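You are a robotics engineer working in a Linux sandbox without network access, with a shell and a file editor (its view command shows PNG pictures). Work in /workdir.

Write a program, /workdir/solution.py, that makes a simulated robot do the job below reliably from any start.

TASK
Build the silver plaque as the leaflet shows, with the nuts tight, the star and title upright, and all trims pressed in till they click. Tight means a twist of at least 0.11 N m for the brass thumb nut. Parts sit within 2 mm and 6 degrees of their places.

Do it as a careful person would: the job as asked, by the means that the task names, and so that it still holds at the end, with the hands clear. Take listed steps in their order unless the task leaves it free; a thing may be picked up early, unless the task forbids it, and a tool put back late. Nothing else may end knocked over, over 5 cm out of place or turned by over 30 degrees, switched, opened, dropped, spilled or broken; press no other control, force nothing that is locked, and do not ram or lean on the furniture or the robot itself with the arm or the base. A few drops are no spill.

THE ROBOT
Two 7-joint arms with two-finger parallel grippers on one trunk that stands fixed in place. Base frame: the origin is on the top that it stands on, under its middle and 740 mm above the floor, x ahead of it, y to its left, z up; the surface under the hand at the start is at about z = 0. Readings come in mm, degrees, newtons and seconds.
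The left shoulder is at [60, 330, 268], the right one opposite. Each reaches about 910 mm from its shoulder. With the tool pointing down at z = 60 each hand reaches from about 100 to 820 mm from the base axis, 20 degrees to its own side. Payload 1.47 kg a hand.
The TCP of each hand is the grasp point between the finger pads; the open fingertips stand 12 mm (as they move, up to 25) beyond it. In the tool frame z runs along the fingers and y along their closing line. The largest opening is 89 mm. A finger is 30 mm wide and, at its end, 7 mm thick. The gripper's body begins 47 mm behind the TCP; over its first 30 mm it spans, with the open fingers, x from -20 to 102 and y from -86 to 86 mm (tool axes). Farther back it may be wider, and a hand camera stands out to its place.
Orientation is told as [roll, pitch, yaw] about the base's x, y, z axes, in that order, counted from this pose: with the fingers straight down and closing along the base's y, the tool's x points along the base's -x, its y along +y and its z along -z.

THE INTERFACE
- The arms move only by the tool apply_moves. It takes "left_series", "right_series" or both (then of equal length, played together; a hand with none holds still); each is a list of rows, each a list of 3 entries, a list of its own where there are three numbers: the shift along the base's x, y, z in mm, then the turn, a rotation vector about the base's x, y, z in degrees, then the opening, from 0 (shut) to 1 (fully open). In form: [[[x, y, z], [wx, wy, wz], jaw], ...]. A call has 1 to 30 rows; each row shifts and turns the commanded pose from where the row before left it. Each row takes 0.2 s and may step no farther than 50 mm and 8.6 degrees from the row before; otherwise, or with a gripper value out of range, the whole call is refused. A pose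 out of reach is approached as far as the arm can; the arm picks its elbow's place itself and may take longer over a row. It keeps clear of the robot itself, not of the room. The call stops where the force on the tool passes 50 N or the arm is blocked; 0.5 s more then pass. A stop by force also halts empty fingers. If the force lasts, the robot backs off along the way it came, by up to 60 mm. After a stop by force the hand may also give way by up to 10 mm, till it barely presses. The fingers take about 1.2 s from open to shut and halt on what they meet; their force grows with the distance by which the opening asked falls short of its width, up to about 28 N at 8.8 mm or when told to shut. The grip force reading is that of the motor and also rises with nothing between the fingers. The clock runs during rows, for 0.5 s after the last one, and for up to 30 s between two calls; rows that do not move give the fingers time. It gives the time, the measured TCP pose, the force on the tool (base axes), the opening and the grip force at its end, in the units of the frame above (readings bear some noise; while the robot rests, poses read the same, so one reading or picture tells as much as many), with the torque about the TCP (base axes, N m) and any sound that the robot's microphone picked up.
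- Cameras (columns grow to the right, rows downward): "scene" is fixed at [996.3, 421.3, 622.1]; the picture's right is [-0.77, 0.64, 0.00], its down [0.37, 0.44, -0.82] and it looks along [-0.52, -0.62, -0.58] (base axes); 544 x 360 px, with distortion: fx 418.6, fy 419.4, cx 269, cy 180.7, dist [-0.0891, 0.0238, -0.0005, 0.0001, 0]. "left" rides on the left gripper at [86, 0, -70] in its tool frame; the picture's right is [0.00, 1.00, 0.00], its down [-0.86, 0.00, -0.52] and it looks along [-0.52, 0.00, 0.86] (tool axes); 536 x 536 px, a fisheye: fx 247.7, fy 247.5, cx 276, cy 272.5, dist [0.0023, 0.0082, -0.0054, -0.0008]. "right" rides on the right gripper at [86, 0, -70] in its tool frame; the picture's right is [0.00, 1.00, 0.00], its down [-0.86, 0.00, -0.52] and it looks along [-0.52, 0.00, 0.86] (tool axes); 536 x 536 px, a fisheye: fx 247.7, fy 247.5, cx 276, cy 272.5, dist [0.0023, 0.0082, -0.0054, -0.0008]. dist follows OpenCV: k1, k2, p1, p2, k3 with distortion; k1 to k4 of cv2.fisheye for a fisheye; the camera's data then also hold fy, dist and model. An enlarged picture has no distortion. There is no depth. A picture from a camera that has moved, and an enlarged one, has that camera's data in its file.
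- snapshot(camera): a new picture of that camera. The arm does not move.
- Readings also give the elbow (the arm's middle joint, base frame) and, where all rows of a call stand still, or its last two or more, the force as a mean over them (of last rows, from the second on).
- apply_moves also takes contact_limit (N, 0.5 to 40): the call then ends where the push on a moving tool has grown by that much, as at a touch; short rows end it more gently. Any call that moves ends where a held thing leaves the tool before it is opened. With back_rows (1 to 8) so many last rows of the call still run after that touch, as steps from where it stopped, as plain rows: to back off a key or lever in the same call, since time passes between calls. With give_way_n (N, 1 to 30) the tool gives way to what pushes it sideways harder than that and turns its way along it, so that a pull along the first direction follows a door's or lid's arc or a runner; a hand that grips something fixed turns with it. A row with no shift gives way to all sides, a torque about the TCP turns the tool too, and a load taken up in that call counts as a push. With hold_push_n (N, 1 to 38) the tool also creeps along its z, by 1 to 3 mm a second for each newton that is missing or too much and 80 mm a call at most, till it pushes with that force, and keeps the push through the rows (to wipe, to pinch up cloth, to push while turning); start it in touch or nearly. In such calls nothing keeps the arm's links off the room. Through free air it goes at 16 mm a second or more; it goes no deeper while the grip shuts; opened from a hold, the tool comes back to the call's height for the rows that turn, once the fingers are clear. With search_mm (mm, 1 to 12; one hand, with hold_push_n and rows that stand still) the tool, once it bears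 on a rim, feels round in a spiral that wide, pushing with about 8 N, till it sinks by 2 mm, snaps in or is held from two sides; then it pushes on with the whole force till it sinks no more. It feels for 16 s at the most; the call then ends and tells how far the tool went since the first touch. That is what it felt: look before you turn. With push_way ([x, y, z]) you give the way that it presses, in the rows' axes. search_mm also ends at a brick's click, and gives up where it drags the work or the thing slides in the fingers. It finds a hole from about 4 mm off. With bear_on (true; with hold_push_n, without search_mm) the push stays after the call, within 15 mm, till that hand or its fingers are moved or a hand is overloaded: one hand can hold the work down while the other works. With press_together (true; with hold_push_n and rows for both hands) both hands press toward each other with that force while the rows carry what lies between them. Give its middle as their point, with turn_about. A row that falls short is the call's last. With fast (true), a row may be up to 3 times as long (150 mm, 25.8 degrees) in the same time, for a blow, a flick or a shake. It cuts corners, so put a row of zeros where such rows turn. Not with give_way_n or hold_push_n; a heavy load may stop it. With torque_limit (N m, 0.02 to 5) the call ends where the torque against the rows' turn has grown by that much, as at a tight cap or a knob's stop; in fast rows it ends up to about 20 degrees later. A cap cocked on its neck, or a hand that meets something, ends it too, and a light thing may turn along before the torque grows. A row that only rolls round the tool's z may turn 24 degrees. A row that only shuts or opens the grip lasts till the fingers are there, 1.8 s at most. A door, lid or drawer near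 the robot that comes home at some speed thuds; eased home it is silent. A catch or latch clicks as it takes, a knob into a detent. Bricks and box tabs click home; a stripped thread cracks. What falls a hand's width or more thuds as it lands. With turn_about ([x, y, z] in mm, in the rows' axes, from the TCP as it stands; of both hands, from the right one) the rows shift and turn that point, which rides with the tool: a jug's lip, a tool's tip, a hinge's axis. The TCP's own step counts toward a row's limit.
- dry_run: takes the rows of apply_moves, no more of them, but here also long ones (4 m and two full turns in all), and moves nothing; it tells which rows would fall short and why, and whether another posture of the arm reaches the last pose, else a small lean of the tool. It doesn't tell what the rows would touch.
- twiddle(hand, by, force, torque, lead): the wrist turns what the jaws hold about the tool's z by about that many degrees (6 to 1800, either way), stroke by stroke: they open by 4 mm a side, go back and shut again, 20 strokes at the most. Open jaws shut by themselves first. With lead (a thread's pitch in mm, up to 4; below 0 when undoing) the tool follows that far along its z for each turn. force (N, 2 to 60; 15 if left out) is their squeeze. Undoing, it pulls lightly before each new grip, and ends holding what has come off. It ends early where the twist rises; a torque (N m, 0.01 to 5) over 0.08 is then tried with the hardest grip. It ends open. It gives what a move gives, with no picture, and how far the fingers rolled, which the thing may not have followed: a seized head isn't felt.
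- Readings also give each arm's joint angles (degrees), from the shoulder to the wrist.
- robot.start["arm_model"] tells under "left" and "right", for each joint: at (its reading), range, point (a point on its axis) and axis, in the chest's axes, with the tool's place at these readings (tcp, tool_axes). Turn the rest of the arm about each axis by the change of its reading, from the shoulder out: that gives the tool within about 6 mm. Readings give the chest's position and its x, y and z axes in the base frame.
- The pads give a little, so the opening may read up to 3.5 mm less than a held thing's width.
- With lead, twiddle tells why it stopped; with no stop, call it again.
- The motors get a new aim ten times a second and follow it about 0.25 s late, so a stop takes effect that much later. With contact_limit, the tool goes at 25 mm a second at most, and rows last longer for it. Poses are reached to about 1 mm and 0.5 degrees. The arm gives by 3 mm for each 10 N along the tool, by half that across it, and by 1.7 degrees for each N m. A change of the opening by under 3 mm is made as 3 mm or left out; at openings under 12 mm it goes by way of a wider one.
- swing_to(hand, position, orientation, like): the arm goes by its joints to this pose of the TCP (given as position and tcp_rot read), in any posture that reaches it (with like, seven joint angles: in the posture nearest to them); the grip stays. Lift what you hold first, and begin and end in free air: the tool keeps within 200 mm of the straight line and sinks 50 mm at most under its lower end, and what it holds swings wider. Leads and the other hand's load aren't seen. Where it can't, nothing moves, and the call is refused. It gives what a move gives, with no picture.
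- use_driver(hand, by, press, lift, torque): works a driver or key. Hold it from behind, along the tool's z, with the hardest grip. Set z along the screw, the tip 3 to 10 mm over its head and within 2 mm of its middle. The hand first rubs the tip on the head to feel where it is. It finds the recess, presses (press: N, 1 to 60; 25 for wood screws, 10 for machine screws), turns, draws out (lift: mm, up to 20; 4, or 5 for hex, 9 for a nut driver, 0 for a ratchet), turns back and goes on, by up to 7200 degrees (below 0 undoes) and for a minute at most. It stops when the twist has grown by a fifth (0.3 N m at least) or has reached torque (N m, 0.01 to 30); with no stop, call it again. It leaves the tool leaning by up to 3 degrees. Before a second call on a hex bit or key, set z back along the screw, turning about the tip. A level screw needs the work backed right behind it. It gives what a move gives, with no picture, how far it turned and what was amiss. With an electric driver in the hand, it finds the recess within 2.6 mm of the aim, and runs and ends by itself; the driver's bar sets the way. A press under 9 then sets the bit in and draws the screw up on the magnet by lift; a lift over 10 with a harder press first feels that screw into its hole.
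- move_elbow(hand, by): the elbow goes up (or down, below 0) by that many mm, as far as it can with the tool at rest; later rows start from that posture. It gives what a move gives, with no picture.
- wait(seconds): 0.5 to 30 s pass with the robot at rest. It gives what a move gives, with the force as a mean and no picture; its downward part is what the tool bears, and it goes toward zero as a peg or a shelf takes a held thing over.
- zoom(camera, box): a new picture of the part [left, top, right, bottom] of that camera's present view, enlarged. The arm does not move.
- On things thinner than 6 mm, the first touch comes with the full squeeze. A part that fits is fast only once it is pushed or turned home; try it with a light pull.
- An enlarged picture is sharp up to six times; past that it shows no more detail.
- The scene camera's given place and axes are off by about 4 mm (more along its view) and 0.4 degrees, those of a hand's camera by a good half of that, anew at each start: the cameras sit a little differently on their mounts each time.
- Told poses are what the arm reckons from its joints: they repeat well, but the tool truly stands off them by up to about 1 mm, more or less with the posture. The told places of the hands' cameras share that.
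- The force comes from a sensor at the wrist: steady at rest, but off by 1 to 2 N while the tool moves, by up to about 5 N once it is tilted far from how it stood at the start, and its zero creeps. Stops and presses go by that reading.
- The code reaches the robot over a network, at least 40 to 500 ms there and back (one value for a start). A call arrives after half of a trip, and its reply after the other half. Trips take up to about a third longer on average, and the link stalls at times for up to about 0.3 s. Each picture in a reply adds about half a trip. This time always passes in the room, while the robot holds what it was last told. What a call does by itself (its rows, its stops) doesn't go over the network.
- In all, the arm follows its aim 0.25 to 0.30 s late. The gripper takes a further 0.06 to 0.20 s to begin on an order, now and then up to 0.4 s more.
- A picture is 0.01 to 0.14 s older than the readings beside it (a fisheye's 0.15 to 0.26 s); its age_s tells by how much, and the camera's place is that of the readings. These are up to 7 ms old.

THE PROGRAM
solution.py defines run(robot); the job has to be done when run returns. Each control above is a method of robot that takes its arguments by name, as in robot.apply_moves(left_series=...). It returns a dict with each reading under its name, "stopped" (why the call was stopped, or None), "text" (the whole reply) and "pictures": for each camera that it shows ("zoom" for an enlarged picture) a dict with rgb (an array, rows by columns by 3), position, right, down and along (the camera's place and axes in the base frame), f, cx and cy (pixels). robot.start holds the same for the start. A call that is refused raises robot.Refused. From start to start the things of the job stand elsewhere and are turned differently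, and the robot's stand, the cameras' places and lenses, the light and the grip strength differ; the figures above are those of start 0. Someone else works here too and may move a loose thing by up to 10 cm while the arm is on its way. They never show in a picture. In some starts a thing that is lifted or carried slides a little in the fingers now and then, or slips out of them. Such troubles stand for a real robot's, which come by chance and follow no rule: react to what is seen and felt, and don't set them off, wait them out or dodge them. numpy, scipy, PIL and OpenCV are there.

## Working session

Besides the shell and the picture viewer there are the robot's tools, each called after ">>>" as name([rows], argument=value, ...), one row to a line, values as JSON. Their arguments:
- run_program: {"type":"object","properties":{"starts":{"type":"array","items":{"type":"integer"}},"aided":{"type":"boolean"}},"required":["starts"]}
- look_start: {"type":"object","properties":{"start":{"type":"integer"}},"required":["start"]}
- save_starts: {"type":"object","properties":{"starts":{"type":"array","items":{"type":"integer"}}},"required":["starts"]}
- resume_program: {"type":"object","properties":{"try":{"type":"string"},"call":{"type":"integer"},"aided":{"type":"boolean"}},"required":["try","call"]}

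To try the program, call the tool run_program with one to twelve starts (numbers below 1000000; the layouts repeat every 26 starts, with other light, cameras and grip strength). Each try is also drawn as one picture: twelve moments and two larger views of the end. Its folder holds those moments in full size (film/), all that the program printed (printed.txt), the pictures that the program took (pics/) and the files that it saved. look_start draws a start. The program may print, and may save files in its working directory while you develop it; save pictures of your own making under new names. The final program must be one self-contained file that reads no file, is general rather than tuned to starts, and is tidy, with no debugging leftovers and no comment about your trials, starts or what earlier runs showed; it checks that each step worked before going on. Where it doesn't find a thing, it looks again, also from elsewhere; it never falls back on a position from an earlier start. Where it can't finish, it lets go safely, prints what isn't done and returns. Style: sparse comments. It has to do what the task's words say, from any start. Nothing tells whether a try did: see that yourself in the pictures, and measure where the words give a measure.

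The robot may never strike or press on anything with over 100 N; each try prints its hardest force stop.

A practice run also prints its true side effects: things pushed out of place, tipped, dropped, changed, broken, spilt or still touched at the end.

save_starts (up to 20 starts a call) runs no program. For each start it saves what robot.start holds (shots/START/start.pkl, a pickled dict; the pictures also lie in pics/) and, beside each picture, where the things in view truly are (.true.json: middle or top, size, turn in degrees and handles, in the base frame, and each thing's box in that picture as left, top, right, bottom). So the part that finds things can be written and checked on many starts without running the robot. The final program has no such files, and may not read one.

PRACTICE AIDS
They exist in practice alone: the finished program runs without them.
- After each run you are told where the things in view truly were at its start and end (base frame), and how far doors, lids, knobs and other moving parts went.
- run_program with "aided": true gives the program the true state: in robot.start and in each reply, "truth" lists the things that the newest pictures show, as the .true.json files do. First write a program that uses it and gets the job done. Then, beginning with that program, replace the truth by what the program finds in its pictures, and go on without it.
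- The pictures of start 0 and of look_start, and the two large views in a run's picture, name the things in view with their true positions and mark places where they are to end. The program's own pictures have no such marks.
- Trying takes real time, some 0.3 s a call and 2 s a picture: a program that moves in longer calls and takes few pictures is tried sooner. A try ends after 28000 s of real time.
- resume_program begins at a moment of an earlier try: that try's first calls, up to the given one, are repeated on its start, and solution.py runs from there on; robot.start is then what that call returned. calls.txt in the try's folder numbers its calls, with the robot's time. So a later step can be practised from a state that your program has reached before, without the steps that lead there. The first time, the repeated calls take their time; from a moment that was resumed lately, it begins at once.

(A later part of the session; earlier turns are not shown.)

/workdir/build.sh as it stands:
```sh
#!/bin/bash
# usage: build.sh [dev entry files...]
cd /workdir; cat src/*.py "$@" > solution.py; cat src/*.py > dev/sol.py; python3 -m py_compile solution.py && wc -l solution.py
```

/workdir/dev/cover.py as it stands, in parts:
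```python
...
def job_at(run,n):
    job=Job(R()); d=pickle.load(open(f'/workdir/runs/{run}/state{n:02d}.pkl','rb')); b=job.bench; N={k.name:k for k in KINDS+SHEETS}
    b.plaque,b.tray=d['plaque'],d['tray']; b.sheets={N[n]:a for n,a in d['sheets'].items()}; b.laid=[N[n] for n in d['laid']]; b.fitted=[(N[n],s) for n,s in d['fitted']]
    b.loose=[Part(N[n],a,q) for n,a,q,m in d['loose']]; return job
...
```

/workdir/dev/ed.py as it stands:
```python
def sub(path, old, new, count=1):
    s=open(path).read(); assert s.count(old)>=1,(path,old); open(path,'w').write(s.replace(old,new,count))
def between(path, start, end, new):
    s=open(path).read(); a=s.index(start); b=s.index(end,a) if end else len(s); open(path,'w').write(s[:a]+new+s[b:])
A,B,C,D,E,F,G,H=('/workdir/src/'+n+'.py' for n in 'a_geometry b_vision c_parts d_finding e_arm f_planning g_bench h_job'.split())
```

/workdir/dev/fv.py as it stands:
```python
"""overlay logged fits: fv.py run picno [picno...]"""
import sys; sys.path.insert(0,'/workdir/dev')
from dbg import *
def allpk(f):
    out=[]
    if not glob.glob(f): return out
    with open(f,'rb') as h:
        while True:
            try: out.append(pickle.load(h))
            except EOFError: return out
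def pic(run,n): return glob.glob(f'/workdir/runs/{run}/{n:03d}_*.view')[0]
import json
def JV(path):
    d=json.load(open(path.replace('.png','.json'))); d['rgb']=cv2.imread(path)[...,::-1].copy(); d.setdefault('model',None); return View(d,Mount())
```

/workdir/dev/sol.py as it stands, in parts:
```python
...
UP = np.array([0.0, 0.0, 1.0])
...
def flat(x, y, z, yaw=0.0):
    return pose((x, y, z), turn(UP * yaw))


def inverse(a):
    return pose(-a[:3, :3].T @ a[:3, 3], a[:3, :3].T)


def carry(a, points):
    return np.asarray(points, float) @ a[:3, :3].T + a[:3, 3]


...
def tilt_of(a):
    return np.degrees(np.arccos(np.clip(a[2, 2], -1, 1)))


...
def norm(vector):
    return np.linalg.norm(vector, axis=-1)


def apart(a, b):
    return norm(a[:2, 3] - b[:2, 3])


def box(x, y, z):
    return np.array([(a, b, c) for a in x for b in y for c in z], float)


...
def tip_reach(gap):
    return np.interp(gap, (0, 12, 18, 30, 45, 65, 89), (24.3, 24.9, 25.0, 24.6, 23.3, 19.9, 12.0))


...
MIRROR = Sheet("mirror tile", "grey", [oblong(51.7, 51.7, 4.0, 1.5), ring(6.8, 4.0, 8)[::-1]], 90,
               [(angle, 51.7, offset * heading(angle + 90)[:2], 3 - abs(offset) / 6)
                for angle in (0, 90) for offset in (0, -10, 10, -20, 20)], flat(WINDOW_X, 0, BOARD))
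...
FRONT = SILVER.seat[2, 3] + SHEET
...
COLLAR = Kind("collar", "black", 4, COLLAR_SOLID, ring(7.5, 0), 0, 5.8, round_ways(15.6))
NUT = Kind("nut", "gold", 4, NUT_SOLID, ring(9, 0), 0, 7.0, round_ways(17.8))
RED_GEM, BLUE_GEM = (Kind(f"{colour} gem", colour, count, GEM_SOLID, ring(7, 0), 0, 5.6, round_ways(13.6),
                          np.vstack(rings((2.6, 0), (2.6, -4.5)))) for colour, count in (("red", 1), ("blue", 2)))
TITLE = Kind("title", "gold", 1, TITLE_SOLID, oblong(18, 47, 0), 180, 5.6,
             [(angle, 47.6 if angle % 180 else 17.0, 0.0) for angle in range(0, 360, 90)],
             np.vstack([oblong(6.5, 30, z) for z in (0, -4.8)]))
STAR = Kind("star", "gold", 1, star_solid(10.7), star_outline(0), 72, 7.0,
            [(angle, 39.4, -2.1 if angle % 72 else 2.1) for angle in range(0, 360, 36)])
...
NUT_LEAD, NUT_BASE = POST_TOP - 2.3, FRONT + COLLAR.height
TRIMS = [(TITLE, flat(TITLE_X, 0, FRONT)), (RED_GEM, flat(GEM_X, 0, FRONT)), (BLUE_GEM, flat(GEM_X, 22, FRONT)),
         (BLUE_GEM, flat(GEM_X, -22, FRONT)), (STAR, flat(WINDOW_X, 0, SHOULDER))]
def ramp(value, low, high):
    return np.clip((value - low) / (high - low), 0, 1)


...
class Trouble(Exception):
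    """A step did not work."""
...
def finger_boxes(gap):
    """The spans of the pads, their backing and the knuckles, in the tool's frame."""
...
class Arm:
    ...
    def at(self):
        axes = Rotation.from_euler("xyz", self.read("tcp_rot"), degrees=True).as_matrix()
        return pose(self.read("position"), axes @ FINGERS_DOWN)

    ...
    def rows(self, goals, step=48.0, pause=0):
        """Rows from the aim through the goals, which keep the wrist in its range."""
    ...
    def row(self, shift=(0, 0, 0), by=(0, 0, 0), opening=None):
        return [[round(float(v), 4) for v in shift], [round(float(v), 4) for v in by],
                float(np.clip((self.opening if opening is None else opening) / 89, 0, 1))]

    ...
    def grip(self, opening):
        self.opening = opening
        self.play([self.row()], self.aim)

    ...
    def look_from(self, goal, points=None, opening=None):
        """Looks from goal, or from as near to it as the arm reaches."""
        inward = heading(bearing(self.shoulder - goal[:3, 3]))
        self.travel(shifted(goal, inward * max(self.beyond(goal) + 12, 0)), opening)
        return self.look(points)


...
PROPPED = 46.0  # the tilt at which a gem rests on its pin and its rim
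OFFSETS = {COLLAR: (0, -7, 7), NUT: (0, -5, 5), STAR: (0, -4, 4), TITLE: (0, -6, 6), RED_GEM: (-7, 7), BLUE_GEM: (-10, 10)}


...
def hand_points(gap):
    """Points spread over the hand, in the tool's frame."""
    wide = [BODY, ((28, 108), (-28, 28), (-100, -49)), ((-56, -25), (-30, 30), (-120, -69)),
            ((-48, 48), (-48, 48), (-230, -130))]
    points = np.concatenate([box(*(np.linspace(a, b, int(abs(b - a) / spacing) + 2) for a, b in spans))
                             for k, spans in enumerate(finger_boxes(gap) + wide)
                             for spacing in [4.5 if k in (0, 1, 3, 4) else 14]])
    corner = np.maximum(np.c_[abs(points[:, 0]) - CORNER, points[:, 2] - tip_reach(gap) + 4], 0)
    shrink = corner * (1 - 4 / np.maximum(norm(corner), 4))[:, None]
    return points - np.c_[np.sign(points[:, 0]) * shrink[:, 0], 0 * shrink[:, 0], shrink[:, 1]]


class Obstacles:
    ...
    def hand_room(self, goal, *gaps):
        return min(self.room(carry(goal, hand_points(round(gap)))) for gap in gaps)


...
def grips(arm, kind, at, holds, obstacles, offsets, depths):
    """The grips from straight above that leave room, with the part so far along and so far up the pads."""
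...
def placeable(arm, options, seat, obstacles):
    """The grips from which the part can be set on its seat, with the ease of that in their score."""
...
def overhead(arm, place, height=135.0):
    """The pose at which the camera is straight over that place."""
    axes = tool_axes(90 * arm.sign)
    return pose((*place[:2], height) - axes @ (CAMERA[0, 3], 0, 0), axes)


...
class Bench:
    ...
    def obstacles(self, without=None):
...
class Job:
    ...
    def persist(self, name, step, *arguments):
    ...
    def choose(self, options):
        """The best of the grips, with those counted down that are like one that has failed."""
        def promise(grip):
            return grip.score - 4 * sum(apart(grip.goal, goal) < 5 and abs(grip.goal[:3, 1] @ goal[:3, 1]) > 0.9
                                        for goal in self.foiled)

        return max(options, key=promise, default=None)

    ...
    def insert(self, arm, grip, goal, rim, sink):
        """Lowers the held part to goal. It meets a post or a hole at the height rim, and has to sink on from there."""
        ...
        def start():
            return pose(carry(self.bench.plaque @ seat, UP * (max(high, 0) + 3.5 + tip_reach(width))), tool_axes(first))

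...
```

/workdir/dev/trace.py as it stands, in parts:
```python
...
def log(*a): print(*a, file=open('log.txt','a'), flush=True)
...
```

View /workdir/v/a.png

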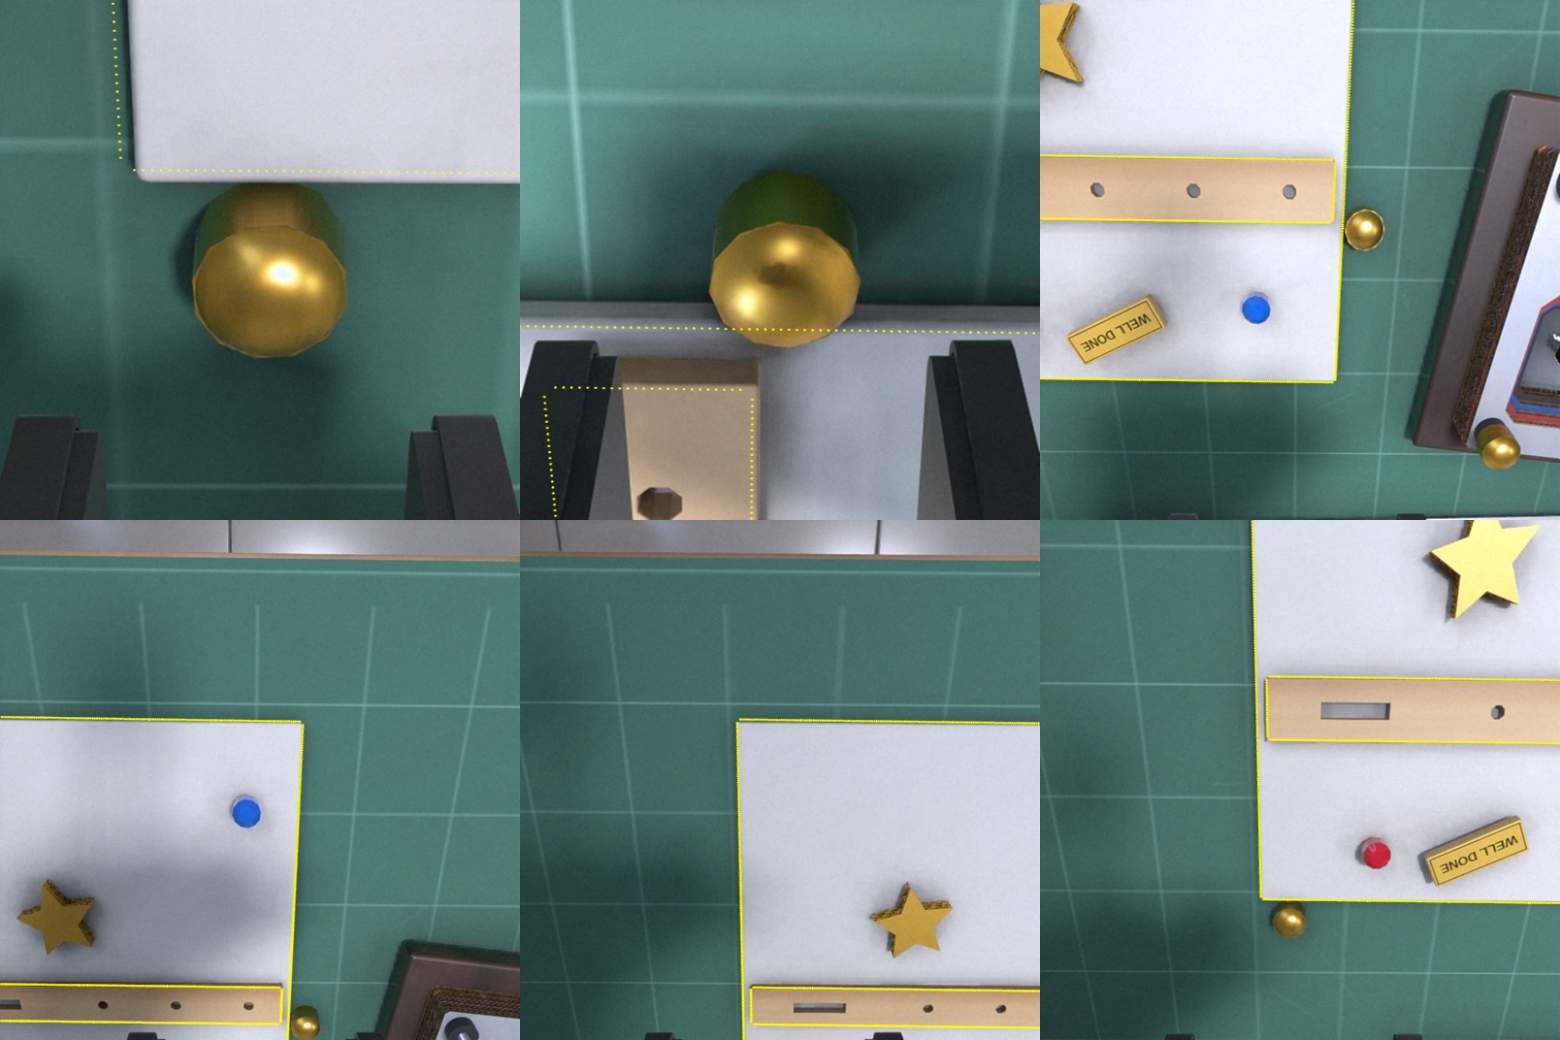

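```bash
cd /workdir && python3 - <<'E'
import sys; sys.path.insert(0,'dev')
from ed import *
sub(F,'''OFFSETS = {COLLAR: (0, -7, 7), NUT: (0, -5, 5), STAR: (0, -4, 4), TITLE: (0, -6, 6), RED_GEM: (-7, 7), BLUE_GEM: (-10, 10)}
''','''OFFSETS = {COLLAR: (0, -7, 7, -10, 10), NUT: (0, -5, 5, -9, 9), STAR: (0, -4, 4), TITLE: (0, -6, 6),
           RED_GEM: (-7, 7), BLUE_GEM: (-10, 10)}
''')
sub(F,'''    points = np.concatenate([box(*(np.linspace(a, b, int(abs(b - a) / spacing) + 2) for a, b in spans))
                             for k, spans in enumerate(finger_boxes(gap) + wide)
                             for spacing in [4.5 if k in (0, 1, 3, 4) else 14]])
''','''    points = np.concatenate([box(*(np.linspace(a, b, int(abs(b - a) / spacing) + 2) for a, b in spans))
                             for k, spans in enumerate(finger_boxes(gap) + wide)
                             for spacing in [4.5 if k in (0, 1, 3, 4) else 14]])
    tips = points[points[:, 2] > tip_reach(gap) - 1]
    points = np.vstack([points, tips - UP * 1.2, tips - UP * 2.5])
''')
sub(H,'''            return grip.score - 4 * sum(apart(grip.goal, goal) < 5 and abs(grip.goal[:3, 1] @ goal[:3, 1]) > 0.9
                                        for goal in self.foiled)
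''','''            return grip.score - sum(5 * ramp(norm(grip.goal[:3, 3] - goal[:3, 3]), 8, 0) for goal in self.foiled
                                    if abs(grip.goal[:3, 1] @ goal[:3, 1]) > 0.9)
''')
E
./build.sh; cat dev/cover.py | head -40; grep -B14 'TROUBLE' runs/036_start76/log.txt | grep -E 'fit|LOCATE|TROUBLE' | cut -c1-160; grep -A60 'TROUBLE' runs/036_start76/log.txt | grep -E 'LOCATE|survey' | cut -c1-160
```

```text
2148 solution.py
"""share of random landing poses that have a grip"""
import sys; sys.path.insert(0,'/workdir/dev')
from fv import *
import time
class R:
    Refused=Exception
    def __init__(s): s.start=pickle.load(open('/workdir/shots/0/start.pkl','rb'))
def job_at(run,n):
    job=Job(R()); d=pickle.load(open(f'/workdir/runs/{run}/state{n:02d}.pkl','rb')); b=job.bench; N={k.name:k for k in KINDS+SHEETS}
    b.plaque,b.tray=d['plaque'],d['tray']; b.sheets={N[n]:a for n,a in d['sheets'].items()}; b.laid=[N[n] for n in d['laid']]; b.fitted=[(N[n],s) for n,s in d['fitted']]
    b.loose=[Part(N[n],a,q) for n,a,q,m in d['loose']]; return job
def landing(job,kind,xy,floor,rng):
    tilt=rng.choice({COLLAR:[0,90],NUT:[0,90,90]}.get(kind,[46,90,90,135,180]))
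    at=pose((0,0,0),turn(UP*rng.uniform(0,360))@turn((0,tilt,0))); p=carry(at,kind.points)
    return shifted(at,np.r_[carry(job.bench.plaque,(*xy,0))[:2]-carry(at,kind.middle)[:2],floor-p[:,2].min()])
if __name__=='__main__':
    rng=np.random.default_rng(0)
    for run in ('033_start8','033_start3'):
      job=job_at(run,21); ob=job.bench.obstacles()
      for zone,draw,floor in (('gap',lambda:(rng.uniform(-85,85),rng.uniform(-82,-70)),0),('ledge',lambda:(rng.uniform(-80,80),rng.uniform(-62,-52)),20),('card',lambda:(rng.uniform(-66,66),rng.uniform(-44,44)),45.8),('window',lambda:(19+rng.uniform(-16,16),rng.uniform(-16,16)),24)):
        n=a=b=0; t=time.time()
        while n<20:
            kind=[COLLAR,NUT,BLUE_GEM][n%3]; at=landing(job,kind,draw(),floor,rng)
            if ob.room(carry(at,kind.points)+UP*0.1)<0 or abs(ob.level_under(carry(at,kind.middle))-floor)>1: continue
            n+=1
            A=any(True for _ in grips(job.left,kind,at,square_holds,ob,(-11,-6,0,6,11),(4,2.5,1,-.3))); a+=A
            b+=A or any(True for _ in grips(job.left,kind,at,any_holds,ob,(-11,0,11),(2.5,1,-.3)))
        print(run,zone,n,a,b,round(time.time()-t))
   fit confirm<pick<fetch [593.89  92.62   6.  ] tilt 0 yaw 0.0 d [ 0.34 -0.01  0.    0.    0.    0.  ] q 0.01
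   LOCATE nut None q 0.00 from [593.55  92.63  14.  ]
!!!! TROUBLE the nut is no longer where it was ['put_nut', 'start_nut', 'fetch', 'pick', 'look_again']
   fit survey<refresh<fetch [450.04 134.81   0.  ] tilt 0 yaw -0.0 d [ 0.07 -0.    0.    0.    0.    0.03] q 0.83
   LOCATE nut [528.51 152.     6.2 ] tilt 0 yaw 0.0 q 0.82 from [527.6  153.01  10.  ]
```

```bash
cd /workdir && cat > dev/plans.py <<'E'
import sys; sys.path.insert(0,'/workdir/dev')
from cover import *
for d in sorted(glob.glob(f'/workdir/runs/{sys.argv[1]}_*')):
    run=d.split('/')[-1]; job=job_at(run,10); b=job.bench; out=[]; t=time.time()
    for p in b.loose:
        k=p.kind; seat={COLLAR:flat(57,35,FRONT),NUT:flat(57,35,NUT_LEAD)}.get(k)
        if seat is None: seat=dict(TRIMS)[k]
        ob=b.obstacles(p)
        g=job.choose(placeable(job.left,grips(job.left,k,p.at,square_holds,ob,OFFSETS[k],(4,2.5,1)),b.plaque@seat,ob))
        if g is None: out.append(f'{k.name} NONE tilt {tilt_of(p.at):.0f}'); continue
        room=ob.hand_room(g.goal,g.opening,g.width); depth=tip_reach(g.width)-carry(g.held,UP*k.hold)[2]
        if room<2.5 or depth<2: out.append(f'{k.name} off {g.held[0,3]:.0f} depth {depth:.1f} room {room:.1f}')
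    print(run,out,round(time.time()-t))
E
python3 dev/plans.py 036
```

```text
036_start73 [] 26
036_start74 [] 22
036_start75 [] 20
036_start76 [] 23
036_start77 [] 18
036_start79 [] 16
036_start80 [] 22
036_start81 [] 18
036_start83 ['collar off -10 depth 4.0 room 2.4'] 16
036_start84 [] 16
036_start85 [] 15
036_start86 [] 23
```

```bash
cd /workdir && for f in runs/036_*/log.txt; do grep -B1 'slipped out' $f | grep '^#' | sed -E 's/ F \[.*(stopped in row [0-9]+).*/ \1/; s/ F \[.*gap/ gap/' | cut -c1-150; done; grep -h -E 'LOCSHEET' runs/036_*/log.txt | cut -c1-150; cat dev/fails.py
```

```text
#301 463s r go<travel<look_from 11 [464.3, -181.5, 122.2] [0.0, -0.3, -90.3] stopped in row 7
#481 821s l go<travel<look_from 12 [502.8, 226.4, 119.4] [-0.2, 0.0, 133.1] stopped in row 6
#353 575s r go<travel<look_from 8 [426.5, -290.3, 122.2] [0.1, -0.4, -90.4] stopped in row 4
#178 270s r go<travel<bring 3 [448.7, -53.7, 124.7] [-0.1, 0.0, -92.9] stopped in row 3
#267 425s r go<travel<bring 3 [447.7, -51.9, 124.0] [-0.1, -0.3, -92.6] stopped in row 3
#337 537s r go<travel<look_from 10 [418.6, -244.2, 126.0] [0.0, -0.1, -90.0] stopped in row 7
#645 1169s l go<travel<bring 17 [443.2, 9.7, 123.6] [0.2, -0.2, 149.0] stopped in row 8
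   LOCSHEET mirror tile [ 628.23 -134.12    5.9 ] tilt 11 yaw 89.7 q 0.41 from [ 622.  -130.9   15. ] tilt 0 yaw 80.0
   LOCSHEET blue card [416.26 -98.3   -8.09] tilt 32 yaw 179.6 q 0.33 from [ 408.   -104.02    0.  ] tilt 0 yaw -180.0
   LOCSHEET blue card [ 386.94 -127.91   15.53] tilt 36 yaw 85.7 q 0.23 from [ 388.   -124.02    0.  ] tilt 0 yaw 90.0
   LOCSHEET mirror tile [ 601.04 -135.92    1.81] tilt 2 yaw 90.0 q 0.44 from [ 596.  -127.4   15. ] tilt 0 yaw 85.0
   LOCSHEET blue card [ 391.08 -111.61   14.32] tilt 0 yaw 180.0 q 0.40 from [ 382.   -106.85    0.  ] tilt 0 yaw -180.0
   LOCSHEET blue card [398.49 -68.16  51.03] tilt 8 yaw -178.0 q 0.28 from [404.   -62.85  35.  ] tilt 0 yaw -180.0
   LOCSHEET brown card [412.64 -51.94  62.84] tilt 0 yaw -179.6 q 0.92 from [412.   -54.25  57.  ] tilt 0 yaw -180.0
   LOCSHEET blue card [433.74 -86.65  29.28] tilt 22 yaw 89.8 q 0.25 from [428.   -91.83  14.  ] tilt 0 yaw 90.0
   LOCSHEET blue card [403.74 -61.71  51.05] tilt 27 yaw 177.2 q 0.81 from [408.   -69.83  14.  ] tilt 0 yaw -180.0
   LOCSHEET silver card [ 379.01 -179.83   -2.61] tilt 3 yaw 0.3 q 0.33 from [ 380.   -184.05    0.  ] tilt 0 yaw 0.0
   LOCSHEET silver card [ 392.75 -206.11   22.29] tilt 11 yaw 87.8 q 0.25 from [ 394.   -208.05   35.  ] tilt 0 yaw 90.0
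   LOCSHEET silver card [ 385.56 -342.53   11.52] tilt 6 yaw -179.3 q 0.87 from [ 386.   -342.57   14.  ] tilt 0 yaw -180.0
"""fails.py prefix: the steps that failed, with the last place of that kind in the plaque's frame"""
import sys; sys.path.insert(0,'/workdir/dev')
from fv import *
import re
for d in sorted(glob.glob(f'/workdir/runs/{sys.argv[1]}_*')):
    try: L=open(d+'/log.txt').read().split('\n')
    except OSError: continue
    steps=[i for i,l in enumerate(L) if l.startswith('====')]
    for a,b in zip(steps,steps[1:]):
        T=[l for l in L[a:b] if l.startswith('!!!!')]
        if len(T)<int(sys.argv[2] if len(sys.argv)>2 else 6): continue
        n=int(L[a].split()[2]); name=L[a].split(' after')[0].split(None,3)[3]
        st=pickle.load(open(f'{d}/state{n:02d}.pkl','rb')); P=st['plaque']
        pic_=None; last=[]
        for l in L[a:b]:
            if l.startswith('   pic'): pic_=l.split()[1][:3]
            if 'LOCATE '+name in l:
                v=np.array([float(x) for x in re.search(r'\[(.*?)\]',l).group(1).split()]) if '[' in l.split('from')[0] else None
                if v is not None: last.append(f"{pic_} {carry(inverse(P),v).round().astype(int).tolist()} "+re.search(r'tilt.*q \S+',l).group(0))
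        msgs=[re.sub(r" \[.*",'',t[13:]) for t in T]
        print(d.split('/')[-1],n,name,'|',' ; '.join(f'{m}*{msgs.count(m)}' for m in dict.fromkeys(msgs)),'|',last[-1:] )
```

```bash
cd /workdir && cat > dev/drop3.py <<'E'


# ---- dev only: lets sheets go on the way ----
def run(robot):
    job=Job(robot); R=job.right
    rng=np.random.default_rng(11+int(abs(robot.start['pictures']['scene']['position'][0])*10)); left=[None]; done={}
    play=R.play
    def play2(rows,aim=None,**o):
        if left[0] is not None and R.load and not o:
            moving=[k for k,r in enumerate(rows) if norm(np.array(r[0]))>3 or norm(np.array(r[1]))>3]
            if len(moving)>left[0]:
                k=moving[left[0]]+1; left[0]=None; g=R.load; R.load=None; R.opening=g.width+4
                play(rows[:k]+[[r[0],r[1],R.opening/89] for r in rows[k:k+2]]+[R.row()]*3)
                log('   DROP',g.kind.name,'at',R.at[:3,3],'in plaque',carry(inverse(job.bench.plaque),R.at[:3,3])); raise Trouble('dropped on purpose')
            left[0]-=len(moving)
        return play(rows,aim,**o)
    R.play=play2
    bring=job.bring
    def bring2(arm,grip,seat,*a):
        n=done.get(grip.kind,0)
        if arm is R and n<1+(grip.kind is MIRROR):
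            done[grip.kind]=n+1; left[0]=int(rng.integers(1,9))
        try: return bring(arm,grip,seat,*a)
        finally: left[0]=None
    job.bring=bring2
    try:
        steps=job.steps()
        for k,s in enumerate(steps[:9]):
            if k==1: _S[0]+=1; continue
            if not job.persist(*s): print('FAILED',s[0]); break
        R.look_from(overhead(R,job.bench.plaque[:3,3],250))
    except Exception: log(_tb.format_exc()); raise
    finally: log(f'==== end after call {_C[0]} real {_time.time()-_T0:.0f}')
E
./build.sh dev/trace.py dev/drop3.py; rm -rf runs/035_* runs/023_*
```

```text
2266 solution.py
```

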